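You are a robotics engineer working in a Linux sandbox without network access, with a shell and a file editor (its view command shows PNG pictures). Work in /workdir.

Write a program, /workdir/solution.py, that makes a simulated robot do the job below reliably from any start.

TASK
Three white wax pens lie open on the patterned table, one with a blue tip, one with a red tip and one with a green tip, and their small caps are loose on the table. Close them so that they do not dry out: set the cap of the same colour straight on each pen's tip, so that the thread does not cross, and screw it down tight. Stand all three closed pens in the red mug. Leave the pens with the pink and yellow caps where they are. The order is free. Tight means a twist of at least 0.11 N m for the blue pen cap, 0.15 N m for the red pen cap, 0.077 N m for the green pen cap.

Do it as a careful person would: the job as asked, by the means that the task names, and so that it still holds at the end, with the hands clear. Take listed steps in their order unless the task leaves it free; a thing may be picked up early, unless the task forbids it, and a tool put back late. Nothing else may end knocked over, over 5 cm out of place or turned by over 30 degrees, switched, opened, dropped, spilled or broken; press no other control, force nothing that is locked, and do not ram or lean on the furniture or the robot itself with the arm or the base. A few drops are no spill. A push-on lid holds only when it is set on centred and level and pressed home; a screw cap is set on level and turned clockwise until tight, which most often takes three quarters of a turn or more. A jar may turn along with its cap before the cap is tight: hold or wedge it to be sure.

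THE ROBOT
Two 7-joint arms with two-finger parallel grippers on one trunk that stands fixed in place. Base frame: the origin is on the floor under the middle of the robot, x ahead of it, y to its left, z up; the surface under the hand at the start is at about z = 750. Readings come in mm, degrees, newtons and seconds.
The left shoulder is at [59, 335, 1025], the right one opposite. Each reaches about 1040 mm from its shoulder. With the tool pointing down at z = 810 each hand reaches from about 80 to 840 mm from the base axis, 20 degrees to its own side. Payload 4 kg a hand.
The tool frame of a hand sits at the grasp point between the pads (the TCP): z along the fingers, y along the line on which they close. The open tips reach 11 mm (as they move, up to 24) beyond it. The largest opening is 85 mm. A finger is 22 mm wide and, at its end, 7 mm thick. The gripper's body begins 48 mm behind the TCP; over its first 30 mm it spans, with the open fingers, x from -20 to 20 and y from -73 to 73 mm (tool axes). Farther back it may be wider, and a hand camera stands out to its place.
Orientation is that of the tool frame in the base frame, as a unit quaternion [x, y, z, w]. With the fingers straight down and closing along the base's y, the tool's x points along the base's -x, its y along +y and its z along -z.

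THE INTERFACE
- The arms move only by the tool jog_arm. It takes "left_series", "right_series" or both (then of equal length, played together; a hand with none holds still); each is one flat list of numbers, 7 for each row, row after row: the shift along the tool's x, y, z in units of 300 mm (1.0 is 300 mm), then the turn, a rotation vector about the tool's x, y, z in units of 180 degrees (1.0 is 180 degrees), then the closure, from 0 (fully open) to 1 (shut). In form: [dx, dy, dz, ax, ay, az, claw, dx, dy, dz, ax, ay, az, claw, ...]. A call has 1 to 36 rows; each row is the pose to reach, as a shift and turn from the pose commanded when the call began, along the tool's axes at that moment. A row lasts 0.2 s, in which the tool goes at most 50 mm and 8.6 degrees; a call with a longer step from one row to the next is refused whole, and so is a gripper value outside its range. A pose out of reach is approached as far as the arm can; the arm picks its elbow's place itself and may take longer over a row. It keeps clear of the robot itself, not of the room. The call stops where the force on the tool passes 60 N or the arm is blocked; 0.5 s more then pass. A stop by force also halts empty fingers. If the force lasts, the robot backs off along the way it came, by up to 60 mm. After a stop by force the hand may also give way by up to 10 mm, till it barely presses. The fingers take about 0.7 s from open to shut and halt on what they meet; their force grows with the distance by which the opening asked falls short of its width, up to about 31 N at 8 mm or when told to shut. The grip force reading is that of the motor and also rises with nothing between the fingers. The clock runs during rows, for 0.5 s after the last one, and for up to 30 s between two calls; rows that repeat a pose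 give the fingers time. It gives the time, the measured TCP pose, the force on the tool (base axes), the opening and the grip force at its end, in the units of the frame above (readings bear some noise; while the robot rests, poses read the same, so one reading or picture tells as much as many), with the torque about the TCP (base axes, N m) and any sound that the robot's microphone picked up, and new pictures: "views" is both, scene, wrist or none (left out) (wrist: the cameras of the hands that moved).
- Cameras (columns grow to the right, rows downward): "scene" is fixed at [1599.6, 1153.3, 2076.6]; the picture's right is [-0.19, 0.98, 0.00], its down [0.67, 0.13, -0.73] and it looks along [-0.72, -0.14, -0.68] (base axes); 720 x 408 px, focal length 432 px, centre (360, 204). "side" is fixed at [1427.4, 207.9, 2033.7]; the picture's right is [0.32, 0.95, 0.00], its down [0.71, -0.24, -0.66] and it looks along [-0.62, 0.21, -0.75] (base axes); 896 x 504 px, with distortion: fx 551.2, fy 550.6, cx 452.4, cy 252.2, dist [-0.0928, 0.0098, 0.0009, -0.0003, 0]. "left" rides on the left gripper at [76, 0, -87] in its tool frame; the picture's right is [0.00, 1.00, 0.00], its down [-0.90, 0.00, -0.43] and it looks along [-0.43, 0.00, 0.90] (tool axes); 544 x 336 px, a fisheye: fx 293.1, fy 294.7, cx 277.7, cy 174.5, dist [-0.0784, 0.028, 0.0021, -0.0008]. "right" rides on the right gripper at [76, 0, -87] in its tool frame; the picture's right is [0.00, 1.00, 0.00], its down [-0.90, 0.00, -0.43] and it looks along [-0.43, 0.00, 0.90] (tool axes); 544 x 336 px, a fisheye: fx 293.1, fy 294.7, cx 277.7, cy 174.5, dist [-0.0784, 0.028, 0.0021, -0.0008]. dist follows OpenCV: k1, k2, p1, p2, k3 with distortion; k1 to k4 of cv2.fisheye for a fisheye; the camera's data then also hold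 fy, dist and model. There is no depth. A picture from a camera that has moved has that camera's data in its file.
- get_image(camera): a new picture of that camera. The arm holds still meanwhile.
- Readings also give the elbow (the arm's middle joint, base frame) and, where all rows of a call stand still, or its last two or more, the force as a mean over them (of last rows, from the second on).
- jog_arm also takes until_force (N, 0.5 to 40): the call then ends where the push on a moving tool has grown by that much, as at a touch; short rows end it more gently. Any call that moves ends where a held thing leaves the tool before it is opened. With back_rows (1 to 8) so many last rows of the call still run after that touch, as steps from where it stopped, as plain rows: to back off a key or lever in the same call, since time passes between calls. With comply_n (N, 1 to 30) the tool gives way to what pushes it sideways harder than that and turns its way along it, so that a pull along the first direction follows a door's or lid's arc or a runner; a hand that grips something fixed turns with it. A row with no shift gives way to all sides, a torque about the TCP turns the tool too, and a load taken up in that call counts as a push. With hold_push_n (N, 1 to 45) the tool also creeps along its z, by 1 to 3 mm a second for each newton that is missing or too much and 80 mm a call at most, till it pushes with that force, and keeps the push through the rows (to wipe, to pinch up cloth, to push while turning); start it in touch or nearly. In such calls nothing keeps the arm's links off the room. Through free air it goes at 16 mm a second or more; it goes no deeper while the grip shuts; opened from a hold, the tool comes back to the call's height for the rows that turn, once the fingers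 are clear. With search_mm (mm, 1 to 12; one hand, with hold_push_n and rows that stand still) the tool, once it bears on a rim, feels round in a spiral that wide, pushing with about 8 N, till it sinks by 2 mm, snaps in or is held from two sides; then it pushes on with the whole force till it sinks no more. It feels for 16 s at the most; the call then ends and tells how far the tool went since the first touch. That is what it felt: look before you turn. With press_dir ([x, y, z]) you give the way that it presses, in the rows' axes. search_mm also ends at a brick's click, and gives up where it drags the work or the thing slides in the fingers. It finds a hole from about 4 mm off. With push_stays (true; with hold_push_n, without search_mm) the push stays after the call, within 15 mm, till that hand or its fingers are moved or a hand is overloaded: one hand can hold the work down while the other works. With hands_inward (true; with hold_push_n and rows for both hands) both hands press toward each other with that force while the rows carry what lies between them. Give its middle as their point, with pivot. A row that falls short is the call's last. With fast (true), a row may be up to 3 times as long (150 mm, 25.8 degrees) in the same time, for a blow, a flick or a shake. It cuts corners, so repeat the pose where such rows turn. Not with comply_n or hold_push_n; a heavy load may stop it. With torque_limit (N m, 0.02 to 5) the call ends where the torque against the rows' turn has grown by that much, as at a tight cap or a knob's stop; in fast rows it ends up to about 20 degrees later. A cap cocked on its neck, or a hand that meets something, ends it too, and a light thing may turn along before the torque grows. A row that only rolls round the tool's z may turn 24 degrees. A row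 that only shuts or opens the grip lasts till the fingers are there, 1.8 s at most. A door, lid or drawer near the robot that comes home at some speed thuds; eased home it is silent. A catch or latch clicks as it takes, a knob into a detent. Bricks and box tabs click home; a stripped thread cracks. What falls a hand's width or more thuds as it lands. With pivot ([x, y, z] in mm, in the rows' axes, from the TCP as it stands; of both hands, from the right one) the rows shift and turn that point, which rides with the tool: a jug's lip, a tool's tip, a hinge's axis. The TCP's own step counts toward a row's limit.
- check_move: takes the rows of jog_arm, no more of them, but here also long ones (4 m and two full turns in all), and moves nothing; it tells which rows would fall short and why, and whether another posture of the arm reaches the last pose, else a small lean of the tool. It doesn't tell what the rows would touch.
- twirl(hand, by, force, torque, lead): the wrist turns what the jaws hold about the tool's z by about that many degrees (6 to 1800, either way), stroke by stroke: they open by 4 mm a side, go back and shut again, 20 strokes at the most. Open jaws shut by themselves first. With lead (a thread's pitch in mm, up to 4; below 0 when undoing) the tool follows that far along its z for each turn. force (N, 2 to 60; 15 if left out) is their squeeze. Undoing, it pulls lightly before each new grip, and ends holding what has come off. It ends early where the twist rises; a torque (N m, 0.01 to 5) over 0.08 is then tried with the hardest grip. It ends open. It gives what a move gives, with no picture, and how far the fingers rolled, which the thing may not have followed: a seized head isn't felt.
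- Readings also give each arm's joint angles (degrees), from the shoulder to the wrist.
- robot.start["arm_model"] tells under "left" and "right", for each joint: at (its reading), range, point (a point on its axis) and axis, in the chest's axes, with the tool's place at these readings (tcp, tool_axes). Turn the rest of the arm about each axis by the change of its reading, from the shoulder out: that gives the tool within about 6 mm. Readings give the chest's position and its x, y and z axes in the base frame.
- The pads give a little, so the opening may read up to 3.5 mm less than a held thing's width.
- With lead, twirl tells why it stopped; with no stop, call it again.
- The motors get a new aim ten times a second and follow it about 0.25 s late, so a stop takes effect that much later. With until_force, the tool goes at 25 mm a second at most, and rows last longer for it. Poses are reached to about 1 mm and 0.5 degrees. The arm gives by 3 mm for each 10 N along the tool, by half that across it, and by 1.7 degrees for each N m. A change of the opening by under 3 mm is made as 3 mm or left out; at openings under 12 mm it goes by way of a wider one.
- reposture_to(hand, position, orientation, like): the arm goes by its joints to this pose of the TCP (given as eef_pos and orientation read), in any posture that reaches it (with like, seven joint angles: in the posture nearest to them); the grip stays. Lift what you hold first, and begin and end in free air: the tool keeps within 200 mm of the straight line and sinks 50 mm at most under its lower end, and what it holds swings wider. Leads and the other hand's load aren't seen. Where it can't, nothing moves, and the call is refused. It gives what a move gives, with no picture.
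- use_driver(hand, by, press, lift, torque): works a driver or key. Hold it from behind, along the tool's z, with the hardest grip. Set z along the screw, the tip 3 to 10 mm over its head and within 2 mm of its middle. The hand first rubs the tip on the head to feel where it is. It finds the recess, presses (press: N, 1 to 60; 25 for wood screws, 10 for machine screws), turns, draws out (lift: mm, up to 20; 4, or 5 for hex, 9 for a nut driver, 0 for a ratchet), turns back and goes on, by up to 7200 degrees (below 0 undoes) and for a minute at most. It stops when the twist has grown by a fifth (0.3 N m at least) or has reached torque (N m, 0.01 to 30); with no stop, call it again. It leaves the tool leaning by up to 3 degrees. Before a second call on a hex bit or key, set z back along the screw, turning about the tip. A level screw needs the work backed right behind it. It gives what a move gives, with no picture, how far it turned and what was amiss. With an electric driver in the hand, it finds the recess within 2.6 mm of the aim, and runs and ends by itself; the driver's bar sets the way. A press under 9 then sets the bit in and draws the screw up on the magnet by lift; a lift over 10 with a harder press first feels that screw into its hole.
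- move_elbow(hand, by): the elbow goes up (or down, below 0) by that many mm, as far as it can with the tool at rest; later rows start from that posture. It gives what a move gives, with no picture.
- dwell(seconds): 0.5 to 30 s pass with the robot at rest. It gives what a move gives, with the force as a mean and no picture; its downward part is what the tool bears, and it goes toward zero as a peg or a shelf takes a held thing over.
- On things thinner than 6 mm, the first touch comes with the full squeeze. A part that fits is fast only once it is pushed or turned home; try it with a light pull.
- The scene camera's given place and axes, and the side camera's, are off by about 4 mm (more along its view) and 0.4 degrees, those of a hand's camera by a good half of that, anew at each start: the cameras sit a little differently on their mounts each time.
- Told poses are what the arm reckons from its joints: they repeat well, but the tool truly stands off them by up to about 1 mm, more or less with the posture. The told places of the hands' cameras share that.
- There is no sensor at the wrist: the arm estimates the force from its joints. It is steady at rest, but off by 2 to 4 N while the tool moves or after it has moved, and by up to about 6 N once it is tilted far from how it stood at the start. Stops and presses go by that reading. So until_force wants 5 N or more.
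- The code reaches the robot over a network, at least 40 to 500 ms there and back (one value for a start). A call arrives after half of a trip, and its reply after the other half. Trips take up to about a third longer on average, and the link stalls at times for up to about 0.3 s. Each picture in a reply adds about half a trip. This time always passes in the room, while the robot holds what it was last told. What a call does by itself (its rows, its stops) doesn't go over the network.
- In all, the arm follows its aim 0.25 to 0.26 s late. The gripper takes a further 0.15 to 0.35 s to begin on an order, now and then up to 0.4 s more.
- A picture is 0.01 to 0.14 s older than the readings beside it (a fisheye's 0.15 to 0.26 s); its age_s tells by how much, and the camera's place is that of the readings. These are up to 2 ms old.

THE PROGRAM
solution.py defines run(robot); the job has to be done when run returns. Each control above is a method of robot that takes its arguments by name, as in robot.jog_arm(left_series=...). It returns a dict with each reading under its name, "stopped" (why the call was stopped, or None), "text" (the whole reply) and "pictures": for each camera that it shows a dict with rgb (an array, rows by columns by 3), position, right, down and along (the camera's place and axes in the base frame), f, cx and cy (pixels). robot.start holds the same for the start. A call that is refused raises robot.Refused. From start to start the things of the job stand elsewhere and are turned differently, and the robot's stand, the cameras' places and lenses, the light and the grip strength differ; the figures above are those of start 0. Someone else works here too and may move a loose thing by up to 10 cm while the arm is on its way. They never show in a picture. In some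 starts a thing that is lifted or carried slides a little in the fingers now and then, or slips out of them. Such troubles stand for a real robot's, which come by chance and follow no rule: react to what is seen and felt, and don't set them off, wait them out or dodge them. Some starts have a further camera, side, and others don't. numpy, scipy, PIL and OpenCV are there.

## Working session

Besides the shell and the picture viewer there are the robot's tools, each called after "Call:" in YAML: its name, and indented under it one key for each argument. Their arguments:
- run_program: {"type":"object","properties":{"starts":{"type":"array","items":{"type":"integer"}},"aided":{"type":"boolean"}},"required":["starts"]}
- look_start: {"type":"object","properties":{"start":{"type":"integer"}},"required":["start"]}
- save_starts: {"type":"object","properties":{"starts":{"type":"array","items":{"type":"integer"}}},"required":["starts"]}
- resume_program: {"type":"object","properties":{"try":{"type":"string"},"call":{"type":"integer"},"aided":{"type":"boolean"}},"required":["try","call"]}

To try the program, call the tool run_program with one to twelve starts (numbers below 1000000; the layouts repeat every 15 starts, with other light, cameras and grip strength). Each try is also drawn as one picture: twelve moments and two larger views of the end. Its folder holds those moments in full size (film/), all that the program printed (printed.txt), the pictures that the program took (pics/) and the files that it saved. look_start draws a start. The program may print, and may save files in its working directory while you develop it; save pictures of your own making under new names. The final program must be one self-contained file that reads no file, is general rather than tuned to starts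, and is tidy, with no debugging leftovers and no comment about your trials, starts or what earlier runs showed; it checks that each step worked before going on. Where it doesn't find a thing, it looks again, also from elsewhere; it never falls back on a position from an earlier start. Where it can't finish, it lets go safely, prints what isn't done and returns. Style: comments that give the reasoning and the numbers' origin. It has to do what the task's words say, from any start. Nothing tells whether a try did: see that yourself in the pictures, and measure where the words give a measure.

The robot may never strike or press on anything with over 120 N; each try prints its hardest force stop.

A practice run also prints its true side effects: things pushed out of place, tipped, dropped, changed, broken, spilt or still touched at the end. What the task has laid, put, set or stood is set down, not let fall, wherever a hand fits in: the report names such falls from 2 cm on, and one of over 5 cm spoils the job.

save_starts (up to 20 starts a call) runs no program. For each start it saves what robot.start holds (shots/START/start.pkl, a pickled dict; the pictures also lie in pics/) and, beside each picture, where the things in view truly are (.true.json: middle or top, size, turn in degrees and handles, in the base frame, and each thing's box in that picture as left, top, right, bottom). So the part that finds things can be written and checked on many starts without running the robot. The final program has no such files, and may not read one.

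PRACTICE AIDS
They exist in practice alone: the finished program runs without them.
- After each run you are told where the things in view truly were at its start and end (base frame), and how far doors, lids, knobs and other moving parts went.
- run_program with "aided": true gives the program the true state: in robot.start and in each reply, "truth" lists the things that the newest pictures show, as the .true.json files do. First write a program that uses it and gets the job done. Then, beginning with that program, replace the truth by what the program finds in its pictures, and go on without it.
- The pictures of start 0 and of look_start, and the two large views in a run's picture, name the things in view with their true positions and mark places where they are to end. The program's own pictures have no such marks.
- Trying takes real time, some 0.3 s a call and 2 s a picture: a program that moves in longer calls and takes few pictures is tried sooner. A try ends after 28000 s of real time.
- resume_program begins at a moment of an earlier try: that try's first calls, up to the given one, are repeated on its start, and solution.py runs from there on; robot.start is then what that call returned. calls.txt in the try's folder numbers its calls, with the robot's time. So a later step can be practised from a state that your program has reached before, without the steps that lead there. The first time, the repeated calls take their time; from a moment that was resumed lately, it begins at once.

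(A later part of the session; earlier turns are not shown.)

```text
truly, at the end (base frame, mm): blue wax pen middle [381.0, 328.0, 994.0], turned -81.0 degrees; mug top [336.0, -289.0, 757.0], turned -35.0 degrees; drying block middle [-141.0, 2073.0, 823.0], turned -87.0 degrees; red wax pen middle [385.0, 230.0, 761.0], turned -90.0 degrees; green wax pen middle [319.0, -278.0, 812.0], turned -15.0 degrees; green pen cap middle [319.0, -278.0, 858.0], turned 77.0 degrees; mug middle [351.0, -299.0, 797.0], turned -35.0 degrees; blue pen cap middle [457.0, -141.0, 761.0], turned -30.0 degrees; red pen cap middle [560.0, -100.0, 764.0], turned -51.0 degrees; pink wax pen middle [610.0, 500.0, 761.0], turned 84.0 degrees; sponge middle [570.0, -320.0, 766.0]; pink pen cap middle [655.0, 496.0, 761.0], turned 84.0 degrees; plain candle middle [679.0, 158.0, 761.0], turned 101.0 degrees; yellow wax pen middle [645.0, 558.0, 761.0], turned 97.0 degrees; short candle middle [600.0, 612.0, 761.0], turned 101.0 degrees; cotton bud middle [721.0, 430.0, 752.0], turned 82.0 degrees
truly, parts that move: dial turns from 0 (shut) to 355 (open) degrees: 0 at the start, 0 to 0 on the way, 0 at the end
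  35.7 1007.4] op 21.6 22.1 F [ 0.7 -0.4 -3.4] [ 26  45 -26  50  10  92 130]
== set_cap_on ['red'] {} cpu 102 real 2124
  [496] picture left
      load True blue open pen [478.3  42.9 888.6] axis [-0.01, -0.06, 1.0] m 0.99 ERR [ 0.3 -1.1 -0.4] yaw 10.0 tilt 4 in hand [-46.7  -0.   13.4] [86.3  0.   3.7]
  [497] picture right
      load True red cap [490.3  36.5 997.8] axis [0.0, -0.03, 1.0] m 0.97 ERR [-3.7  0.5  5.8] yaw -56.0 tilt 9 in hand [ 2.4 -0.  24.3] [  8.8  -0.  -81.2]
== put_down [] {'standing': np.True_} cpu 103 real 2128
  [498] 1007.6 jog_arm l [480.  130.  880.3] op 21.6 22.1 F [ 0.8 -0.1 -2.3] [-51  96 -67  98 -10  49 119]
  [499] 1009.3 reposture_to r [ 566.6 -100.5  903.3] op 21.6 22.1 F [ 0.3 -0.1 -1.1] [ 11  49 -26  63  15  79 147] like [ 11  49 -25  63  14  79 147]
  [500] 1011.1 jog_arm r [565.6 -99.5 794. ] op 21.6 22.1 F [-0.3 -1.  -1.8] [ 11  56 -24  70  18  66 145]
  [501] 1012.4 jog_arm r [566.1 -99.2 793.9] op 21.6 22.1 F [ 0.2 -0.9 -1.4] [ 11  56 -24  70  18  66 145] stopped in row 3 (right hand): the force on the tool changed by as much as was asked; the commanded pose now lies on the row's line, as far along as the tool got
  [502] 1014.2 jog_arm r [ 565.9 -100.3  794. ] op 21.6 40.3 F [ 1.2 -1.2 -1.6] [ 11  56 -24  70  18  66 145]
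  [503] 1015.6 jog_arm r [572.5 -99.7 838.2] op 21.6 40.0 F [ 0.9 -1.1  0.6] [ 11  54 -25  66  17  72 146]
  [504] 1017.5 jog_arm r [572.7 -99.6 945.7] op 21.6 40.0 F [ 0.4 -2.1 -1.6] [ 11  48 -27  57  15  86 147]
  [505] 1018.9 jog_arm l [479.7 130.2 944.7] op 21.6 40.0 F [ 1.4  0.  -2.1] [-52  90 -72 101 -14  48 114]
  [506] 1023.6 reposture_to l [ 390.2  330.1 1010.2] op 21.6 40.0 F [ 0.6  0.1 -1.1] [-49  12 -57 106  11  68 158] like [-49  12 -58 106  11  68 158]
  [507] 1025.1 jog_arm r [ 571.9  -99.5 1009. ] op 21.6 40.0 F [ 0.2 -1.3 -0.2] [ 12  46 -27  48  15  96 148]
  [508] 1028.6 reposture_to r [ 336.3 -154.8 1010.3] op 21.6 40.3 F [ 0.8 -0.3  0.9] [  7   7 -27 107   3  67 134] like [ 10   7 -25 107   3  67 134]
  [509] picture right
      see blue cap [ 456.5 -140.7  761. ] axis [-0.47, -0.88, 0.0] m 0.81 ERR [-0.5  0.3  0. ] yaw -30.0 tilt 90
      see red mug [ 336.7 -289.6  845. ] axis [0.0, 0.0, 1.0] m 0.87 ERR [ 0.7 -0.6 88. ] yaw -35.0 tilt None
      see red open pen [384.1 232.  761. ] axis [-1.0, -0.03, 0.0] m 0.94 ERR [-0.9  2.   0. ] yaw -90.0 tilt 90
   in mug [ 336.7 -289.6  750. ] {'green': array([-17.6,  10.4, 105. ])}
{'green': 'in the mug', 'blue': 'open', 'red': 'open'}

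start 12: the program ran to its end; ended at 554 s after 272 calls; force stops 0; side effects: none; picture: runs/012_start12/film.png
truly, at the start (base frame, mm): blue wax pen middle [699.0, 64.0, 761.0], turned 110.0 degrees; mug top [385.0, -218.0, 757.0], turned -125.0 degrees; drying block middle [-87.0, 2068.0, 823.0], turned -104.0 degrees; red wax pen middle [385.0, 230.0, 761.0], turned -90.0 degrees; green wax pen middle [385.0, 30.0, 761.0], turned -90.0 degrees; mug middle [375.0, -233.0, 797.0], turned -125.0 degrees; red pen cap middle [360.0, 130.0, 764.0], turned -90.0 degrees; green pen cap middle [360.0, -70.0, 764.0], turned -90.0 degrees; blue pen cap middle [565.0, -90.0, 764.0], turned -90.0 degrees; sponge middle [570.0, -320.0, 766.0]; plain candle middle [679.0, 159.0, 761.0], turned 101.0 degrees; stained paper towel middle [678.0, 87.0, 750.0], its own corners [[795.0, 75.0, 750.0], [638.0, 198.0, 750.0], [561.0, 99.0, 750.0], [719.0, -24.0, 750.0]], 100% lying open; dial middle [570.0, -450.0, 798.0], turned to 0.0 degrees (shut 0.0, open 355.0); kitchen timer middle [570.0, -450.0, 767.0], turned -90.0 degrees
truly, at the end (base frame, mm): blue wax pen middle [391.0, -240.0, 812.0], turned -66.0 degrees; mug top [385.0, -218.0, 757.0], turned -125.0 degrees; drying block middle [-87.0, 2068.0, 823.0], turned -104.0 degrees; red wax pen middle [403.0, -208.0, 812.0], turned -126.0 degrees; green wax pen middle [369.0, -207.0, 812.0], turned -16.0 degrees; green pen cap middle [369.0, -207.0, 858.0], turned 50.0 degrees; red pen cap middle [403.0, -208.0, 858.0], turned 15.0 degrees; blue pen cap middle [391.0, -240.0, 858.0], turned 10.0 degrees; mug middle [375.0, -233.0, 797.0], turned -125.0 degrees; pink wax pen middle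 [610.0, 501.0, 761.0], turned 84.0 degrees; sponge middle [570.0, -320.0, 766.0]; pink pen cap middle [654.0, 496.0, 761.0], turned 84.0 degrees; plain candle middle [679.0, 159.0, 761.0], turned 101.0 degrees; yellow wax pen middle [645.0, 558.0, 761.0], turned 97.0 degrees; short candle middle [600.0, 612.0, 761.0], turned 101.0 degrees; stained paper towel middle [678.0, 87.0, 750.0], its own corners [[795.0, 75.0, 750.0], [638.0, 198.0, 750.0], [561.0, 99.0, 750.0], [719.0, -24.0, 750.0]], 100% lying open
truly, parts that move: dial turns from 0 (shut) to 355 (open) degrees: 0 at the start, 0 to 0 on the way, 0 at the end
479.1  44.6 959.1] op 21.6 21.9 F [ 0.7 -0.8  0.7] [ 22  46 -45  66  31  81 113]
  [255] 513.9 jog_arm l [479.7  60.1 880.2] op 60.0 21.9 F [2.7 3.6 2.4] [-40  89 -58 100 -33  45 138]
  [256] picture left
  [257] picture right
  [258] 517.1 jog_arm l [491.6 199.5 880.3] op 60.0 21.9 F [2.2 2.3 2.7] [-51  85 -53  91 -26  65 132]
== stand_in_mug ['red'] {} cpu 40 real 1192
  [259] 518.7 jog_arm r [ 478.7   44.6 1010.4] op 60.0 21.9 F [ 0.5 -1.  -0.1] [ 23  44 -45  59  30  88 115]
  [260] 521.4 reposture_to r [ 384.7  -84.9 1010.2] op 60.0 21.9 F [ 0.5 -0.5  1.2] [ 17  18 -26  94   8  70 125] like [ 18  18 -25  94   8  70 125]
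  [261] picture right
      see red mug [ 385.9 -219.5  845. ] axis [0.0, 0.0, 1.0] m 0.86 ERR [ 0.9 -1.5 88. ] yaw -125.0 tilt None
   in mug [ 385.9 -219.5  750. ] {'green': array([-17. ,  11.1, 105. ]), 'blue': array([  2.7, -14.4, 105. ])}
  [262] 526.7 jog_arm r [ 395.9 -210.1 1010.5] op 60.0 21.9 F [0.  0.1 0.8] [ 17   9  -3 103   0  68  20]
  [263] 530.5 jog_arm r [ 396.1 -211.2  949.6] op 60.0 21.9 F [ 0.  -0.4  0.7] [ 17  13  -3 111   1  56  20]
  [264] 534.7 jog_arm r [ 401.6 -206.8  876.7] op 60.0 21.9 F [ 0.5 -0.4  1.6] [ 17  21  -3 116   2  43  19] stopped in row 17 (right hand): the force on the tool changed by as much as was asked; the commanded pose now lies on the row's line, as far along as the tool got
  [265] picture right
   foot [ 402.  -206.1  757. ] True teal 0.0
  [266] 537.0 jog_arm r [ 401.6 -206.8  876.8] op 60.0 32.1 F [ 0.5 -0.2  1.1] [ 17  21  -3 116   2  43  19]
  [267] 539.1 jog_arm r [ 401.9 -206.6  906.3] op 60.0 32.1 F [ 0.8 -0.5 -0.1] [ 17  18  -3 114   1  48  19]
  [268] 540.9 jog_arm r [ 401.5 -206.7 1009.9] op 60.0 32.1 F [0.  0.2 0.4] [ 16  10  -4 102   1  68  20]
  [269] 542.6 jog_arm l [491.7 199.7 944.9] op 60.0 32.1 F [1.3 4.5 2.5] [-53  78 -56  94 -29  66 128]
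  [270] 546.6 reposture_to l [ 390.   329.6 1010.2] op 60.0 32.1 F [-0.3 -1.5 -1.7] [-49  12 -58 106  11  68 158] like [-49  12 -58 106  11  68 158]
  [271] 553.0 reposture_to r [ 385.8  -84.6 1009.4] op 60.0 32.1 F [0.4 0.2 0.4] [ 16  18 -27  94   9  70 124] like [ 18  18 -25  94   8  70 125]
  [272] picture right
      see red mug [ 385.4 -220.   845. ] axis [0.0, 0.0, 1.0] m 0.84 ERR [ 0.4 -2.  88. ] yaw -125.0 tilt None
   in mug [ 385.4 -220.   750. ] {'green': array([-16.9,  11.6, 105. ]), 'blue': array([  2.9, -13.9, 105. ]), 'red': array([ 15.4,  12.4, 105. ])}
{'green': 'in the mug', 'blue': 'in the mug', 'red': 'in the mug'}

start 13: the program ran to its end; ended at 445 s after 224 calls; force stops 0; side effects: none; picture: runs/012_start13/film.png
truly, at the start (base frame, mm): blue wax pen middle [799.0, 14.0, 761.0], turned 110.0 degrees; mug top [468.0, -259.0, 757.0], turned 139.0 degrees; drying block middle [-86.0, 2006.0, 823.0], turned 6.0 degrees; red wax pen middle [485.0, 180.0, 761.0], turned -90.0 degrees; green wax pen middle [485.0, -20.0, 761.0], turned -90.0 degrees; mug middle [454.0, -247.0, 797.0], turned 139.0 degrees; green pen cap middle [460.0, -120.0, 764.0], turned -90.0 degrees; red pen cap middle [460.0, 80.0, 764.0], turned -90.0 degrees; blue pen cap middle [665.0, -140.0, 764.0], turned -90.0 degrees; sponge middle [670.0, -370.0, 766.0]; plain candle middle [779.0, 109.0, 761.0], turned 101.0 degrees; dial middle [670.0, -500.0, 798.0], turned to 0.0 degrees (shut 0.0, open 355.0); kitchen timer middle [670.0, -500.0, 767.0], turned -90.0 degrees; stained paper towel middle [778.0, 37.0, 750.0], its own corners [[895.0, 25.0, 750.0], [738.0, 148.0, 750.0], [661.0, 49.0, 750.0], [819.0, -74.0, 750.0]], 100%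 lying open; pink wax pen middle [710.0, 451.0, 761.0], turned 84.0 degrees; pink pen cap middle [754.0, 446.0, 761.0], turned 84.0 degrees
truly, at the end (base frame, mm): blue wax pen middle [488.0, -256.0, 812.0], turned -145.0 degrees; mug top [468.0, -259.0, 757.0], turned 140.0 degrees; drying block middle [-86.0, 2006.0, 823.0], turned 6.0 degrees; red wax pen middle [465.0, -281.0, 812.0], turned -85.0 degrees; green wax pen middle [450.0, -248.0, 812.0], turned -15.0 degrees; green pen cap middle [450.0, -248.0, 858.0], turned 91.0 degrees; blue pen cap middle [488.0, -256.0, 857.0], turned -54.0 degrees; red pen cap middle [465.0, -281.0, 858.0], turned 156.0 degrees; mug middle [454.0, -247.0, 797.0], turned 140.0 degrees; sponge middle [670.0, -370.0, 766.0]; pink wax pen middle [710.0, 451.0, 761.0], turned 84.0 degrees; stained paper towel middle [778.0, 37.0, 751.0], its own corners [[895.0, 25.0, 750.0], [738.0, 148.0, 750.0], [661.0, 49.0, 750.0], [817.0, -73.0, 750.0]], 100% lying open
truly, parts that move: dial turns from 0 (shut) to 355 (open) degrees: 0 at the start, 0 to 0 on the way, 0 at the end
m r [478.6  45.4 958.7] op 21.5 22.0 F [ 0.  -2.9  1.1] [ 22  46 -44  66  31  80 113]
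  [207] 410.9 jog_arm l [480.3  59.6 880.2] op 60.0 22.0 F [-1.1  4.8  1.6] [-41  90 -60 100 -30  44 135]
  [208] picture left
  [209] picture right
  [210] 413.7 jog_arm l [492.2 199.2 880.1] op 60.0 22.0 F [-1.8  5.4  1.4] [-52  87 -55  92 -23  64 130]
== stand_in_mug ['red'] {} cpu 35 real 996
  [211] 415.2 jog_arm r [ 479.    45.7 1010. ] op 60.0 22.0 F [ 0.5 -0.1  0.4] [ 23  44 -45  59  30  88 115]
  [212] 417.2 reposture_to r [ 467.9 -125.  1010.3] op 60.0 22.0 F [0.2 0.6 0.6] [  9  24 -26  85  11  73 133] like [ 10  24 -25  85  10  73 134]
  [213] picture right
      see red mug [ 468.1 -260.4  845. ] axis [0.0, 0.0, 1.0] m 0.85 ERR [ 0.1 -1.4 88. ] yaw 140.0 tilt None
   in mug [ 468.1 -260.4  750. ] {'green': array([-17.4,  11.2, 105. ]), 'blue': array([ 17.2,   7.7, 105. ])}
  [214] 421.5 jog_arm r [ 466.3 -274.  1009.6] op 60.0 22.0 F [-0.4  0.6 -0.3] [ 3 16 -6 94  2 70 71]
  [215] 425.2 jog_arm r [ 465.3 -273.9  949.6] op 60.0 22.0 F [0.8 0.3 1.5] [  3  20  -6 101   3  59  69]
  [216] 429.2 jog_arm r [ 465.1 -280.3  877.6] op 60.0 22.0 F [ 0.  -0.9  3. ] [  2  26  -6 108   3  46  70] stopped in row 16 (right hand): the force on the tool changed by as much as was asked; the commanded pose now lies on the row's line, as far along as the tool got
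  [217] picture right
   foot [ 464.9 -280.4  758.4] True teal 0.0
  [218] 431.2 jog_arm r [ 465.  -280.3  877.7] op 60.0 32.0 F [-0.1 -0.9  2.4] [  2  26  -6 108   3  46  70]
  [219] 433.1 jog_arm r [ 464.4 -280.3  908. ] op 60.0 32.0 F [-0.3 -0.2 -1.5] [  2  23  -6 106   3  52  70]
  [220] 434.8 jog_arm r [ 464.3 -280.6 1009.2] op 60.0 32.0 F [ 0.5 -0.1 -0.6] [ 1 16 -7 95  2 69 71]
  [221] 436.3 jog_arm l [492.4 199.3 945.1] op 60.0 32.0 F [-1.5  5.   1. ] [-54  80 -59  95 -26  64 125]
  [222] 440.3 reposture_to l [ 390.3  329.9 1010.1] op 60.0 32.0 F [-1.6 -0.2  0.2] [-50  12 -59 106  11  68 158] like [-49  12 -58 106  11  68 158]
  [223] 444.3 reposture_to r [ 467.7 -125.2 1009.8] op 60.0 32.0 F [ 0.1 -1.3  0.8] [  8  24 -27  85  11  73 133] like [ 10  24 -25  85  10  73 134]
  [224] picture right
      see red mug [ 467.6 -260.4  845. ] axis [0.0, 0.0, 1.0] m 0.77 ERR [-0.4 -1.4 88. ] yaw 140.0 tilt None
   in mug [ 467.6 -260.4  750. ] {'green': array([-17.4,  11.7, 105. ]), 'blue': array([ 17.3,   7.3, 105. ]), 'red': array([ -3.3, -15.8, 105. ])}
{'green': 'in the mug', 'blue': 'in the mug', 'red': 'in the mug'}
```

```bash
cd /workdir && for s in 1 2 3 4 5 6 8 9 10 11 12 13; do echo START $s; grep -E "^==|^the|refused" runs/012_start$s/printed.txt | sed -E 's/ \{\} cpu.*//; s/ cpu .*//; s/^== //' | tr -d "[]'" | tr '\n' ';' | cut -c1-1500; echo; done
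```

```text
START 1
fetch_pen green;fetch_cap green;set_cap_on green;tighten green;stand_in_mug green;the green closed pen slipped out of the right hand;back_off ;fetch_pen green;tighten green;stand_in_mug green;fetch_pen blue;fetch_cap blue;set_cap_on blue;tighten blue;stand_in_mug blue;fetch_pen red;fetch_cap red;set_cap_on red;tighten red;stand_in_mug red;

START 2
fetch_pen green;fetch_cap green;set_cap_on green;tighten green;stand_in_mug green;fetch_pen blue;fetch_cap blue;set_cap_on blue;tighten blue;stand_in_mug blue;fetch_pen red;fetch_cap red;set_cap_on red;tighten red;stand_in_mug red;the red pen met something on its way into the mug;back_off ;stand_in_mug red;the red pen met something on its way into the mug;back_off ;stand_in_mug red;the red pen met something on its way into the mug;back_off ;stand_in_mug red;the red pen met something on its way into the mug;back_off ;stand_in_mug red;the red pen met something on its way into the mug;back_off ;stand_in_mug red;the red pen met something on its way into the mug;back_off ;stand_in_mug red;the red pen met something on its way into the mug;back_off ;stand_in_mug red;the red pen met something on its way into the mug;back_off ;stand_in_mug red;the red pen met something on its way into the mug;back_off ;stand_in_mug red;the red pen met something on its way into the mug;

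START 3
fetch_pen green;fetch_cap green;set_cap_on green;tighten green;stand_in_mug green;fetch_pen blue;fetch_cap blue;set_cap_on blue;tighten blue;stand_in_mug blue;fetch_pen red;fetch_cap red;set_cap_on red;tighten red;stand_in_mug red;

START 4
fetch_pen green;fetch_cap green;set_cap_on green;tighten green;stand_in_mug green;fetch_pen blue;fetch_cap blue;set_cap_on blue;tighten blue;stand_in_mug blue;fetch_pen red;fetch_cap red;set_cap_on red;the red cap slipped out of the right hand;back_off ;fetch_cap red;set_cap_on red;the red cap does not go straight on;back_off ;set_cap_on red;the red cap does not go straight on;back_off ;set_cap_on red;put_down  {standing: np.True_};fetch_cap red;set_cap_on red;the red cap does not go straight on;back_off ;set_cap_on red;the red cap does not go straight on;back_off ;set_cap_on red;put_down  {standing: np.True_};fetch_cap red;set_cap_on red;the red cap does not go straight on;back_off ;set_cap_on red;put_down  {standing: np.True_};

START 5
fetch_pen green;fetch_cap green;set_cap_on green;tighten green;stand_in_mug green;fetch_pen blue;fetch_cap blue;set_cap_on blue;tighten blue;stand_in_mug blue;fetch_pen red;fetch_cap red;set_cap_on red;tighten red;stand_in_mug red;the red closed pen slipped out of the right hand;back_off ;fetch_pen red;tighten red;stand_in_mug red;

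START 6
fetch_pen green;fetch_cap green;set_cap_on green;tighten green;stand_in_mug green;fetch_pen blue;fetch_cap blue;set_cap_on blue;tighten blue;stand_in_mug blue;fetch_pen red;fetch_cap red;set_cap_on red;tighten red;stand_in_mug red;

START 8
fetch_pen green;fetch_cap green;set_cap_on green;tighten green;stand_in_mug green;fetch_pen blue;fetch_cap blue;set_cap_on blue;tighten blue;stand_in_mug blue;fetch_pen red;fetch_cap red;set_cap_on red;tighten red;stand_in_mug red;

START 9
fetch_pen green;fetch_cap green;set_cap_on green;tighten green;stand_in_mug green;fetch_pen blue;fetch_cap blue;set_cap_on blue;tighten blue;stand_in_mug blue;fetch_pen red;fetch_cap red;set_cap_on red;the red cap slipped out of the right hand;back_off ;fetch_cap red;set_cap_on red;the red cap does not go straight on;back_off ;set_cap_on red;tighten red;stand_in_mug red;

START 10
fetch_pen green;fetch_cap green;set_cap_on green;tighten green;stand_in_mug green;fetch_pen blue;fetch_cap blue;set_cap_on blue;tighten blue;stand_in_mug blue;fetch_pen red;fetch_cap red;set_cap_on red;tighten red;stand_in_mug red;

START 11
fetch_pen green;fetch_cap green;set_cap_on green;tighten green;stand_in_mug green;fetch_pen blue;fetch_cap blue;set_cap_on blue;the blue cap slipped out of the right hand;back_off ;fetch_cap blue;set_cap_on blue;the blue cap does not go straight on;back_off ;set_cap_on blue;put_down  {standing: np.True_};fetch_cap blue;the looks at the blue cap do not agree;back_off ;fetch_cap blue;the looks at the blue cap do not agree;back_off ;fetch_cap blue;the looks at the blue cap do not agree;back_off ;fetch_cap blue;the looks at the blue cap do not agree;back_off ;fetch_cap blue;the looks at the blue cap do not agree;back_off ;fetch_cap blue;the blue cap is not where it was seen;back_off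 ;fetch_cap blue;the blue cap is not where it was seen;back_off ;fetch_cap blue;the blue cap is not where it was seen;fetch_cap red;set_cap_on red;the blue pen and its cap are not both in sight;back_off ;set_cap_on red;the red cap does not go straight on;back_off ;set_cap_on red;the red cap does not go straight on;back_off ;set_cap_on red;the red cap does not go straight on;back_off ;set_cap_on red;the blue pen and its cap are not both in sight;back_off ;set_cap_on red;put_down  {standing: np.True_};fetch_cap red;set_cap_on red;the blue pen and its cap are not both in sight;back_off ;set_cap_on red;the red cap does not go straight on;back_off ;set_cap_on red;put_down  {standing: np.True_};fetch_cap red;set_cap_on red;the red cap does not go straight on;back_off ;set_cap_on red;put_down  {standing: np.T

START 12
fetch_pen green;fetch_cap green;set_cap_on green;tighten green;stand_in_mug green;fetch_pen blue;fetch_cap blue;set_cap_on blue;tighten blue;stand_in_mug blue;fetch_pen red;fetch_cap red;set_cap_on red;tighten red;stand_in_mug red;

START 13
fetch_pen green;fetch_cap green;set_cap_on green;tighten green;stand_in_mug green;fetch_pen blue;fetch_cap blue;set_cap_on blue;tighten blue;stand_in_mug blue;fetch_pen red;fetch_cap red;set_cap_on red;tighten red;stand_in_mug red;
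```

```bash
cd /workdir && for s in 1 4 5 9 11; do echo START $s; grep -B7 -A12 -m1 "slipped out" runs/012_start$s/printed.txt | grep -v "see red mug" | sed -E 's/\[ *-?[0-9]+( +-?[0-9]+){6}\]//g; s/like//' | cut -c1-200; done
```

```text
START 1
  [59] picture right
  [60] 122.0 jog_arm l [491.8 199.4 880.5] op 59.9 22.4 F [-0.6 -0.5 -1.9] 
== stand_in_mug ['green'] {} cpu 13 real 303
  [61] 123.6 jog_arm r [ 479.5   46.2 1009.9] op 59.9 22.4 F [-0.9  0.8 -1.2] 
  [62] 125.1 jog_arm l [491.5 199.4 944.7] op 59.9 22.4 F [-0.4  0.4 -1.8] 
  [63] 129.2 reposture_to l [ 389.8  329.8 1010.2] op 59.9 22.4 F [ 0.8  0.4 -1.2]   
  [64] 131.5 reposture_to r [ 393.6  -11.8 1010.6] op 59.9 0.0 F [-1.8  0.   0.7]    heard: thud, thud stopped (right hand): the held thing left the tool; the commanded pose is now the measured one
the green closed pen slipped out of the right hand
== back_off [] {} cpu 13 real 322
  [65] 133.2 dwell r [ 393.9  -11.6 1010.5] op 59.9 0.0 F [-1.8 -0.2  0.7] 
  [66] 135.3 jog_arm r [ 394.   -11.6 1010.5] op 59.9 40.0 F [-1.9 -0.2  0.7] 
  [67] 137.1 jog_arm l [ 389.8  329.7 1010. ] op 40.0 40.0 F [0.2 1.2 0. ] 
== fetch_pen ['green'] {} cpu 13 real 329
  [68] 141.3 reposture_to r [ 389.9 -329.8 1010.1] op 40.0 40.0 F [-1.   0.1  0.7]   
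  [69] 145.7 reposture_to l [ 379.8   -0.1 1010.3] op 40.0 40.0 F [ 1.   0.9 -0.3]   
  [70] picture left
      see green closed pen [361.3  58.1 761. ] axis [-0.39, 0.92, 0.0] m 1.00 ERR [1.3 0.1 0. ] yaw 22.0 tilt 90
      see red open pen [435.7 280.6 761. ] axis [-1.0, -0.02, 0.0] m 0.94 ERR [0.7 0.6 0. ] yaw -90.0 tilt 90
      see red cap [410.5 180.2 764. ] axis [0.0, 0.0, 1.0] m 1.00 ERR [0.5 0.2 0. ] yaw -90.0 tilt 0
START 4
== set_cap_on ['red'] {} cpu 30 real 720
  [172] picture left
      load True red open pen [478.9 294.8 892.5] axis [-0.0, -0.0, 1.0] m 0.96 ERR [-0.1 -1.2 -0.5] yaw 9.0 tilt 0 in hand [-42.4  -0.   16. ] [89.8  0.   0.2]
  [173] picture right
      load True red cap [412.4  80.9 865.9] axis [0.09, 0.02, 1.0] m 0.99 ERR [2.4 0.9 3.9] yaw -90.0 tilt 0 in hand [ 1.1  0.  28.5] [  5.3   0.  -84.7]
  [174] 319.1 jog_arm r [ 410.3   80.2 1006.6] op 21.6 22.1 F [-0.5  1.5  0.3] 
  [175] 322.2 reposture_to r [ 422.8   75.2 1006.2] op 21.6 0.0 F [-0.3  0.9  1.5]    heard: thud stopped (right hand): the held thing left the tool; the commanded pose is now the measured one
the red cap slipped out of the right hand
== back_off [] {} cpu 31 real 735
  [176] 323.7 dwell r [ 422.9   75.2 1006.2] op 21.6 0.0 F [-0.3  0.9  1.4] 
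  [177] 325.5 jog_arm r [ 423.    75.2 1006.2] op 21.6 40.0 F [-0.3  0.9  1.4] 
== fetch_cap ['red'] {} cpu 31 real 739
  [178] 332.6 reposture_to r [ 380.4   -0.5 1009.9] op 21.6 40.0 F [-0.8  2.1  0.4]   
  [179] picture right
      see red cap [524.9 142.5 764. ] axis [0.0, 0.0, 1.0] m 0.94 ERR [-1.1 -0.5  0. ] yaw -47.0 tilt 180
  [180] 334.4 jog_arm l [480.6 372.9 879.5] op 21.6 40.0 F [-2.9 -2.7 -2.5] 
  [181] 348.8 reposture_to r [524.9 142.  944.8] op 21.6 40.0 F [-0.1  1.1  1.2]   
  [182] picture right
      see red cap [527.1 141.8 764. ] axis [0.0, 0.0, 1.0] m 0.97 ERR [ 1.1 -1.2  0. ] yaw -47.0 tilt 180
START 5
  [204] 382.7 jog_arm l [479.8  60.1 880.1] op 60.1 22.0 F [3.9 2.7 0.7] 
  [205] picture left
  [206] picture right
  [207] 384.8 jog_arm l [491.9 199.6 880.1] op 60.1 22.0 F [3.7 3.3 1.3] 
== stand_in_mug ['red'] {} cpu 29 real 920
  [208] 386.2 jog_arm r [ 478.2   45.4 1010.7] op 60.1 22.0 F [ 1.1 -0.6 -2.9] 
  [209] 388.1 reposture_to r [ 603.8  -50.8 1007.1] op 60.1 0.0 F [ 1.4 -1.3 -0.8]    heard: thud, thud stopped (right hand): the held thing left the tool; the commanded pose is now the measured one
the red closed pen slipped out of the right hand
== back_off [] {} cpu 29 real 926
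  [210] 389.7 dwell r [ 601.3  -46.5 1007.1] op 60.1 0.0 F [ 1.   0.4 -0.2] 
  [211] 391.5 jog_arm r [ 601.3  -46.5 1007.2] op 60.1 40.0 F [ 1.1  0.2 -0.2] 
  [212] 393.2 jog_arm l [492.2 199.2 880.4] op 40.0 40.0 F [2.8 3.6 0.5] 
== fetch_pen ['red'] {} cpu 29 real 933
  [213] 397.0 reposture_to r [ 389.7 -330.6 1009.9] op 40.0 40.0 F [ 2.6 -1.7 -0.3]   
  [214] 398.4 jog_arm l [491.5 199.3 945. ] op 40.0 40.0 F [ 2.9  3.  -1.1] 
  [215] 402.8 reposture_to l [ 659.7   -0.6 1009.2] op 40.0 40.0 F [ 1.4  0.6 -0.8]   
  [216] picture left
      see red closed pen [694.2 -68.9 761. ] axis [0.97, -0.25, 0.0] m 1.00 ERR [ 0.2 -1.9  0. ] yaw -105.0 tilt 90
  [217] 411.4 reposture_to l [655.9 -59.1 945.1] op 40.0 40.0 F [ 0.4  0.4 -0.2]   
START 9
== set_cap_on ['red'] {} cpu 28 real 712
  [171] picture left
      load True red open pen [478.9 343.5 893.1] axis [-0.0, 0.0, 1.0] m 0.98 ERR [-0.1 -0.5  0.1] yaw 10.0 tilt 0 in hand [-41.9  -0.   16.7] [89.9  0.  -0.1]
  [172] picture right
      load True red cap [410.  130.5 862.4] axis [0.0, 0.02, 1.0] m 0.93 ERR [0.  0.5 1.4] yaw -90.0 tilt 0 in hand [-0.5  0.  32. ] [  1.2  -0.  -88.8]
  [173] 312.7 jog_arm r [ 409.8  130.6 1011.2] op 21.6 22.1 F [ 0.8 -1.6 -0.9] 
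  [174] 316.2 reposture_to r [ 449.1   86.1 1011.4] op 21.6 0.0 F [ 1.  -0.6 -0.5]    heard: thud stopped (right hand): the held thing left the tool; the commanded pose is now the measured one
the red cap slipped out of the right hand
== back_off [] {} cpu 28 real 727
  [175] 317.7 dwell r [ 448.5   86.6 1011.4] op 21.6 0.0 F [ 0.3  0.3 -0.9] 
  [176] 319.5 jog_arm r [ 448.5   86.6 1011.4] op 21.6 40.0 F [ 0.3  0.2 -0.8] 
== fetch_cap ['red'] {} cpu 28 real 733
  [177] 320.7 jog_arm l [480.3 390.  879.5] op 21.6 40.0 F [ 1.9  1.1 -0.6] 
  [178] 322.6 reposture_to r [ 379.4  160.4 1009.6] op 21.6 40.0 F [ 1.3 -0.8 -0.6]   
  [179] picture right
      see red cap [445.8  88.  764. ] axis [0.0, 0.0, 1.0] m 0.98 ERR [-0.2  2.   0. ] yaw -47.0 tilt 0
  [180] 324.6 reposture_to r [445.7  88.1 945. ] op 21.6 40.0 F [ 0.2 -1.5  0.3]   
  [181] picture right
      see red cap [446.4  86.4 764. ] axis [0.0, 0.0, 1.0] m 0.98 ERR [0.4 0.4 0. ] yaw -47.0 tilt 0
  [182] 327.0 jog_arm r [446.4  86.5 837.5] op 21.6 40.0 F [ 1.4 -1.  -0.8] 
START 11
== set_cap_on ['blue'] {} cpu 23 real 467
  [101] picture left
      load True blue open pen [478.8 124.6 892.7] axis [-0.01, -0.06, 1.0] m 0.99 ERR [-0.2 -2.4 -0.3] yaw 10.0 tilt 4 in hand [-42.1   0.   14.8] [86.6 -0.   3.4]
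  [102] picture right
      load True blue cap [563.7 -89.8 861.6] axis [-0.07, 0.04, 1.0] m 1.00 ERR [-1.3  0.2  1.6] yaw -90.0 tilt 0 in hand [ 0.2  0.  32.2] [  4.5  -0.  -85.5]
  [103] 199.1 jog_arm r [ 564.8  -89.9 1010.9] op 21.6 22.4 F [-1.7 -1.3  0.6] 
  [104] 200.7 reposture_to r [ 491.1   21.7 1010.4] op 21.6 0.0 F [-0.2 -2.2 -0.7]    heard: thud stopped (right hand): the held thing left the tool; the commanded pose is now the measured one
the blue cap slipped out of the right hand
== back_off [] {} cpu 23 real 480
  [105] 202.3 dwell r [ 492.6   19.7 1010.5] op 21.6 0.0 F [ 0.5 -0.3 -0.6] 
  [106] 204.1 jog_arm r [ 492.6   19.6 1010.5] op 21.6 40.0 F [ 0.7 -0.7 -0.9] 
== fetch_cap ['blue'] {} cpu 23 real 486
  [107] 205.8 jog_arm l [480.5 229.9 878.9] op 21.6 40.0 F [ 2.4  0.4 -3.5] 
  [108] 206.9 reposture_to r [ 519.8    0.5 1009.7] op 21.6 40.0 F [-1.7 -1.2 -0.7]   
  [109] picture right
      see blue cap [412.1  24.2 764. ] axis [0.0, 0.0, 1.0] m 0.81 ERR [1.1 1.2 0. ] yaw -14.0 tilt 180
  [110] 208.9 jog_arm l [480.2 254.2 879.1] op 21.6 40.0 F [ 2.6  0.3 -1.8] 
  [111] 210.8 reposture_to r [411.7  24.8 945.3] op 21.6 40.0 F [ 1.1 -2.4  0.1]   
  [112] picture right
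      see blue cap [410.1  22.6 764. ] axis [0.0, 0.0, 1.0] m 0.90 ERR [-0.9 -0.4  0. ] yaw -14.0 tilt 180
```

```bash
cd /workdir && grep -nE "^  \[(2[0-9]|5[0-9]|6[0-5])\]|^==" runs/012_start3/printed.txt | sed -E 's/\[ *-?[0-9]+( +-?[0-9]+){6}\]//g; s/like//' | cut -c1-110 | head -36; cp solution.py /tmp/sol_keep.py; cat > solution.py <<'EOF'
def run(robot):
    r = robot.start
    print(r['left_opening'], r['right_opening'], r['left_eef_pos'], r['right_eef_pos'])
    if r['right_opening'] > 30:
        robot.jog_arm(right_series=[0,0,-0.1,0,0,0,0.5, 0,0,-0.2,0,0,0,0.5, 0,0,-0.3,0,0,0,0.5])
    r = robot.jog_arm(left_series=[0,0,0,0,0,0,0.3]*8, right_series=[0,0,0,0,0,0,0.3]*8)
    print([l for l in r['text'].split('\n') if 'heard' in l])
    robot.dwell(seconds=3)
EOF
```

```text
22:== fetch_pen ['green'] {} cpu 6 real 23
42:== fetch_cap ['green'] {} cpu 9 real 67
51:  [20] picture right
54:  [21] 48.4 jog_arm r [459.1 -70.9 818.3] op 21.5 40.0 F [ 1.  -2.3 -0.1] 
55:  [22] 51.1 jog_arm r [459.5 -70.5 783. ] op 21.5 40.0 F [-0.1 -1.8  0.6] 
56:  [23] 52.9 jog_arm r [459.6 -70.5 783.2] op 21.5 22.0 F [ 0.1 -1.8  0.9] 
57:  [24] 54.5 jog_arm r [459.1 -69.8 880. ] op 21.5 22.0 F [ 1.8 -1.9 -1.6] 
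58:== set_cap_on ['green'] {} cpu 11 real 107
59:  [25] picture left
61:  [26] picture right
63:  [27] 57.1 jog_arm r [ 458.2  -69.9 1011.1] op 21.5 22.0 F [ 1.6 -1.9 -1.3] 
64:  [28] 59.1 reposture_to r [ 480.8   44.1 1011.1] op 21.5 22.0 F [-0.1 -1.7 -1.1]   
65:  [29] 60.7 jog_arm l [479.3  60.2 880. ] op 21.5 22.0 F [-2.1 -3.   2.9] 
98:== tighten ['green'] {} cpu 13 real 214
105:  [50] 96.9 twirl r [477.6  45.9 955.5] op 21.5 33.2 F [-0.1 -0.4 -0.6]  fingers rolled: 72.0 strokes: 3 s
106:  [51] 98.4 jog_arm r [477.5  45.9 955.5] op 21.5 40.0 F [-0.3 -0.6 -0.7] 
107:  [52] 99.9 jog_arm r [ 477.8   47.5 1015.9] op 21.5 40.0 F [ 1.3 -1.1 -0.7] 
108:  [53] 104.4 reposture_to r [ 478.4   50.  1016.8] op 21.5 40.0 F [-0.2 -2.1  0.2]   
109:  [54] 106.5 jog_arm r [478.6  47.3 955.8] op 21.5 40.0 F [ 1.  -0.3 -0.2] 
110:  [55] picture left
111:  [56] picture right
114:  [57] 108.6 jog_arm r [478.2  46.  956. ] op 21.5 40.0 F [0.5 0.8 1.1] 
116:  [58] 112.1 jog_arm r [478.5  46.2 957. ] op 21.5 40.0 F [ 0.8 -1.3 -1.3] 
117:  [59] 114.0 jog_arm r [478.3  45.9 956.5] op 21.5 22.0 F [ 0.2 -2.8 -2. ] 
118:  [60] 115.7 jog_arm l [479.6  60.4 879.6] op 60.0 22.0 F [-3.6 -5.1  2.3] 
119:  [61] picture left
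120:  [62] picture right
121:  [63] 118.1 jog_arm l [492.1 199.2 879.3] op 60.0 22.0 F [-3.2 -5.5  3.5] 
122:== stand_in_mug ['green'] {} cpu 14 real 308
123:  [64] 119.6 jog_arm r [ 478.2   46.6 1010.2] op 60.0 22.0 F [ 0.2 -1.  -0.4] 
124:  [65] 122.5 reposture_to r [ 521.9 -255.  1009.5] op 60.0 22.0 F [ 2.  -2.3 -1. ]   
138:== fetch_pen ['blue'] {} cpu 15 real 360
168:== fetch_cap ['blue'] {} cpu 20 real 444
180:== set_cap_on ['blue'] {} cpu 21 real 475
214:== tighten ['blue'] {} cpu 23 real 552
238:== stand_in_mug ['blue'] {} cpu 24 real 636
```

Call:
resume_program:
  try: "012_start3"
  call: 57

```text
start 3: the program ran to its end; ended at 117 s after 3 calls; force stops 0; side effects: none; picture: runs/013_start3/film.png
truly, at the start (base frame, mm): blue wax pen middle [799.0, 63.0, 761.0], turned 110.0 degrees; mug top [521.0, -390.0, 757.0], turned 155.0 degrees; drying block middle [67.0, 2051.0, 823.0], turned 33.0 degrees; red wax pen middle [485.0, 230.0, 761.0], turned -90.0 degrees; green wax pen middle [485.0, 30.0, 761.0], turned -90.0 degrees; red pen cap middle [460.0, 130.0, 764.0], turned -90.0 degrees; mug middle [505.0, -382.0, 797.0], turned 155.0 degrees; green pen cap middle [460.0, -70.0, 764.0], turned -90.0 degrees; sponge middle [670.0, -320.0, 766.0]; blue pen cap middle [665.0, -90.0, 764.0], turned -90.0 degrees; dial middle [670.0, -450.0, 798.0], turned to 0.0 degrees (shut 0.0, open 355.0); plain candle middle [779.0, 158.0, 761.0], turned 101.0 degrees; kitchen timer middle [670.0, -450.0, 767.0], turned -90.0 degrees; stained paper towel middle [778.0, 87.0, 750.0], its own corners [[896.0, 75.0, 750.0], [738.0, 198.0, 750.0], [661.0, 99.0, 750.0], [819.0, -24.0, 750.0]], 100% lying open; pink wax pen middle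 [710.0, 500.0, 761.0], turned 84.0 degrees; pink pen cap middle [755.0, 496.0, 761.0], turned 84.0 degrees
truly, at the end (base frame, mm): blue wax pen middle [799.0, 63.0, 761.0], turned 110.0 degrees; mug top [521.0, -390.0, 757.0], turned 155.0 degrees; drying block middle [67.0, 2051.0, 823.0], turned 33.0 degrees; red wax pen middle [485.0, 230.0, 761.0], turned -90.0 degrees; green wax pen middle [478.0, 43.0, 805.0], turned 10.0 degrees; green pen cap middle [478.0, 43.0, 851.0], turned 101.0 degrees; red pen cap middle [460.0, 130.0, 764.0], turned -90.0 degrees; blue pen cap middle [665.0, -90.0, 764.0], turned -90.0 degrees; stained paper towel middle [778.0, 87.0, 750.0], its own corners [[896.0, 75.0, 750.0], [738.0, 198.0, 750.0], [661.0, 99.0, 750.0], [819.0, -24.0, 750.0]], 100% lying open; plain candle middle [779.0, 158.0, 761.0], turned 101.0 degrees; crumpled tissue middle [873.0, 10.0, 757.0]; napkin scrap middle [875.0, 102.0, 750.0], its own corners [[861.0, 105.0, 750.0], [882.0, 89.0, 750.0], [889.0, 98.0, 750.0], [868.0, 115.0, 750.0]], 100% lying open; napkin scrap middle [892.0, 41.0, 750.0], its own corners [[878.0, 46.0, 750.0], [898.0, 28.0, 750.0], [906.0, 37.0, 750.0], [886.0, 55.0, 750.0]], 100% lying open; napkin scrap middle [900.0, 58.0, 750.0], its own corners [[889.0, 58.0, 750.0], [900.0, 48.0, 750.0], [910.0, 58.0, 750.0], [899.0, 69.0, 750.0]], 100% lying open; sponge middle [670.0, -320.0, 766.0]; napkin scrap middle [905.0, 83.0, 750.0], its own corners [[889.0, 83.0, 750.0], [907.0, 67.0, 750.0], [921.0, 83.0, 750.0], [904.0, 99.0, 750.0]], 100% lying open
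truly, parts that move: dial turns from 0 (shut) to 355 (open) degrees: 0 at the start, 0 to 0 on the way, 0 at the end
21.5 40.0 [479.6, 60.2, 879.2] [478.4, 45.9, 956.1]
[]
```

Call:
resume_program:
  try: "012_start3"
  call: 27

```text
start 3: the program ran to its end; ended at 64 s after 2 calls; force stops 0; side effects: none; picture: runs/014_start3/film.png
truly, at the start (base frame, mm): blue wax pen middle [799.0, 63.0, 761.0], turned 110.0 degrees; mug top [521.0, -390.0, 757.0], turned 155.0 degrees; drying block middle [67.0, 2051.0, 823.0], turned 33.0 degrees; red wax pen middle [485.0, 230.0, 761.0], turned -90.0 degrees; green wax pen middle [485.0, 30.0, 761.0], turned -90.0 degrees; red pen cap middle [460.0, 130.0, 764.0], turned -90.0 degrees; mug middle [505.0, -382.0, 797.0], turned 155.0 degrees; green pen cap middle [460.0, -70.0, 764.0], turned -90.0 degrees; sponge middle [670.0, -320.0, 766.0]; blue pen cap middle [665.0, -90.0, 764.0], turned -90.0 degrees; dial middle [670.0, -450.0, 798.0], turned to 0.0 degrees (shut 0.0, open 355.0); plain candle middle [779.0, 158.0, 761.0], turned 101.0 degrees; kitchen timer middle [670.0, -450.0, 767.0], turned -90.0 degrees; stained paper towel middle [778.0, 87.0, 750.0], its own corners [[896.0, 75.0, 750.0], [738.0, 198.0, 750.0], [661.0, 99.0, 750.0], [819.0, -24.0, 750.0]], 100% lying open; pink wax pen middle [710.0, 500.0, 761.0], turned 84.0 degrees; pink pen cap middle [755.0, 496.0, 761.0], turned 84.0 degrees
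truly, at the end (base frame, mm): blue wax pen middle [799.0, 63.0, 761.0], turned 110.0 degrees; mug top [521.0, -390.0, 757.0], turned 155.0 degrees; drying block middle [67.0, 2051.0, 823.0], turned 33.0 degrees; red wax pen middle [485.0, 230.0, 761.0], turned -90.0 degrees; green wax pen middle [470.0, 79.0, 761.0], turned -8.0 degrees; red pen cap middle [447.0, 124.0, 764.0], turned -96.0 degrees; green pen cap middle [458.0, -69.0, 764.0], turned -104.0 degrees; plain candle middle [779.0, 158.0, 761.0], turned 101.0 degrees; blue pen cap middle [665.0, -90.0, 764.0], turned -90.0 degrees; stained paper towel middle [778.0, 87.0, 750.0], its own corners [[896.0, 75.0, 750.0], [738.0, 198.0, 750.0], [661.0, 99.0, 750.0], [819.0, -24.0, 750.0]], 100% lying open; mug middle [505.0, -382.0, 797.0], turned 155.0 degrees; sponge middle [670.0, -320.0, 766.0]; pink wax pen middle [710.0, 500.0, 761.0], turned 84.0 degrees; gold palette middle [881.0, 245.0, 756.0], turned -90.0 degrees; crumpled tissue middle [873.0, 10.0, 757.0]; paper tissue middle [852.0, 356.0, 750.0], its own corners [[909.0, 402.0, 750.0], [789.0, 395.0, 750.0], [795.0, 310.0, 750.0], [914.0, 317.0, 750.0]], 100% lying open
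truly, parts that move: dial turns from 0 (shut) to 355 (open) degrees: 0 at the start, 0 to 0 on the way, 0 at the end
21.5 22.0 [480.3, 161.3, 880.4] [458.5, -70.1, 1011.0]
['heard: thud, thud']
```

Call:
resume_program:
  try: "012_start3"
  call: 64

```text
start 3: the program ran to its end; ended at 126 s after 2 calls; force stops 0; side effects: pen green/cap was dropped, not set down; picture: runs/015_start3/film.png
truly, at the start (base frame, mm): blue wax pen middle [799.0, 63.0, 761.0], turned 110.0 degrees; mug top [521.0, -390.0, 757.0], turned 155.0 degrees; drying block middle [67.0, 2051.0, 823.0], turned 33.0 degrees; red wax pen middle [485.0, 230.0, 761.0], turned -90.0 degrees; green wax pen middle [485.0, 30.0, 761.0], turned -90.0 degrees; red pen cap middle [460.0, 130.0, 764.0], turned -90.0 degrees; mug middle [505.0, -382.0, 797.0], turned 155.0 degrees; green pen cap middle [460.0, -70.0, 764.0], turned -90.0 degrees; sponge middle [670.0, -320.0, 766.0]; blue pen cap middle [665.0, -90.0, 764.0], turned -90.0 degrees; dial middle [670.0, -450.0, 798.0], turned to 0.0 degrees (shut 0.0, open 355.0); plain candle middle [779.0, 158.0, 761.0], turned 101.0 degrees; kitchen timer middle [670.0, -450.0, 767.0], turned -90.0 degrees; stained paper towel middle [778.0, 87.0, 750.0], its own corners [[896.0, 75.0, 750.0], [738.0, 198.0, 750.0], [661.0, 99.0, 750.0], [819.0, -24.0, 750.0]], 100% lying open; pink wax pen middle [710.0, 500.0, 761.0], turned 84.0 degrees; pink pen cap middle [755.0, 496.0, 761.0], turned 84.0 degrees
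truly, at the end (base frame, mm): blue wax pen middle [799.0, 63.0, 761.0], turned 110.0 degrees; mug top [521.0, -390.0, 757.0], turned 155.0 degrees; drying block middle [67.0, 2051.0, 823.0], turned 33.0 degrees; red wax pen middle [485.0, 230.0, 761.0], turned -90.0 degrees; green wax pen middle [444.0, -74.0, 761.0], turned -19.0 degrees; red pen cap middle [460.0, 130.0, 764.0], turned -90.0 degrees; green pen cap middle [430.0, -117.0, 761.0], turned 161.0 degrees; plain candle middle [779.0, 158.0, 761.0], turned 101.0 degrees; stained paper towel middle [778.0, 87.0, 750.0], its own corners [[896.0, 75.0, 750.0], [738.0, 198.0, 750.0], [661.0, 99.0, 750.0], [819.0, -24.0, 750.0]], 100% lying open; blue pen cap middle [665.0, -90.0, 764.0], turned -90.0 degrees; pink wax pen middle [710.0, 500.0, 761.0], turned 84.0 degrees; gold palette middle [881.0, 245.0, 756.0], turned -90.0 degrees; paper tissue middle [852.0, 356.0, 750.0], its own corners [[909.0, 402.0, 750.0], [789.0, 395.0, 750.0], [795.0, 310.0, 750.0], [914.0, 317.0, 750.0]], 100% lying open; pink pen cap middle [755.0, 496.0, 761.0], turned 84.0 degrees; cotton bud middle [821.0, 430.0, 752.0], turned 82.0 degrees; crumpled tissue middle [873.0, 10.0, 757.0]
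truly, parts that move: dial turns from 0 (shut) to 355 (open) degrees: 0 at the start, 0 to 0 on the way, 0 at the end
60.0 22.0 [492.1, 199.2, 879.6] [478.2, 46.5, 1010.2]
['heard: thud, thud']
```

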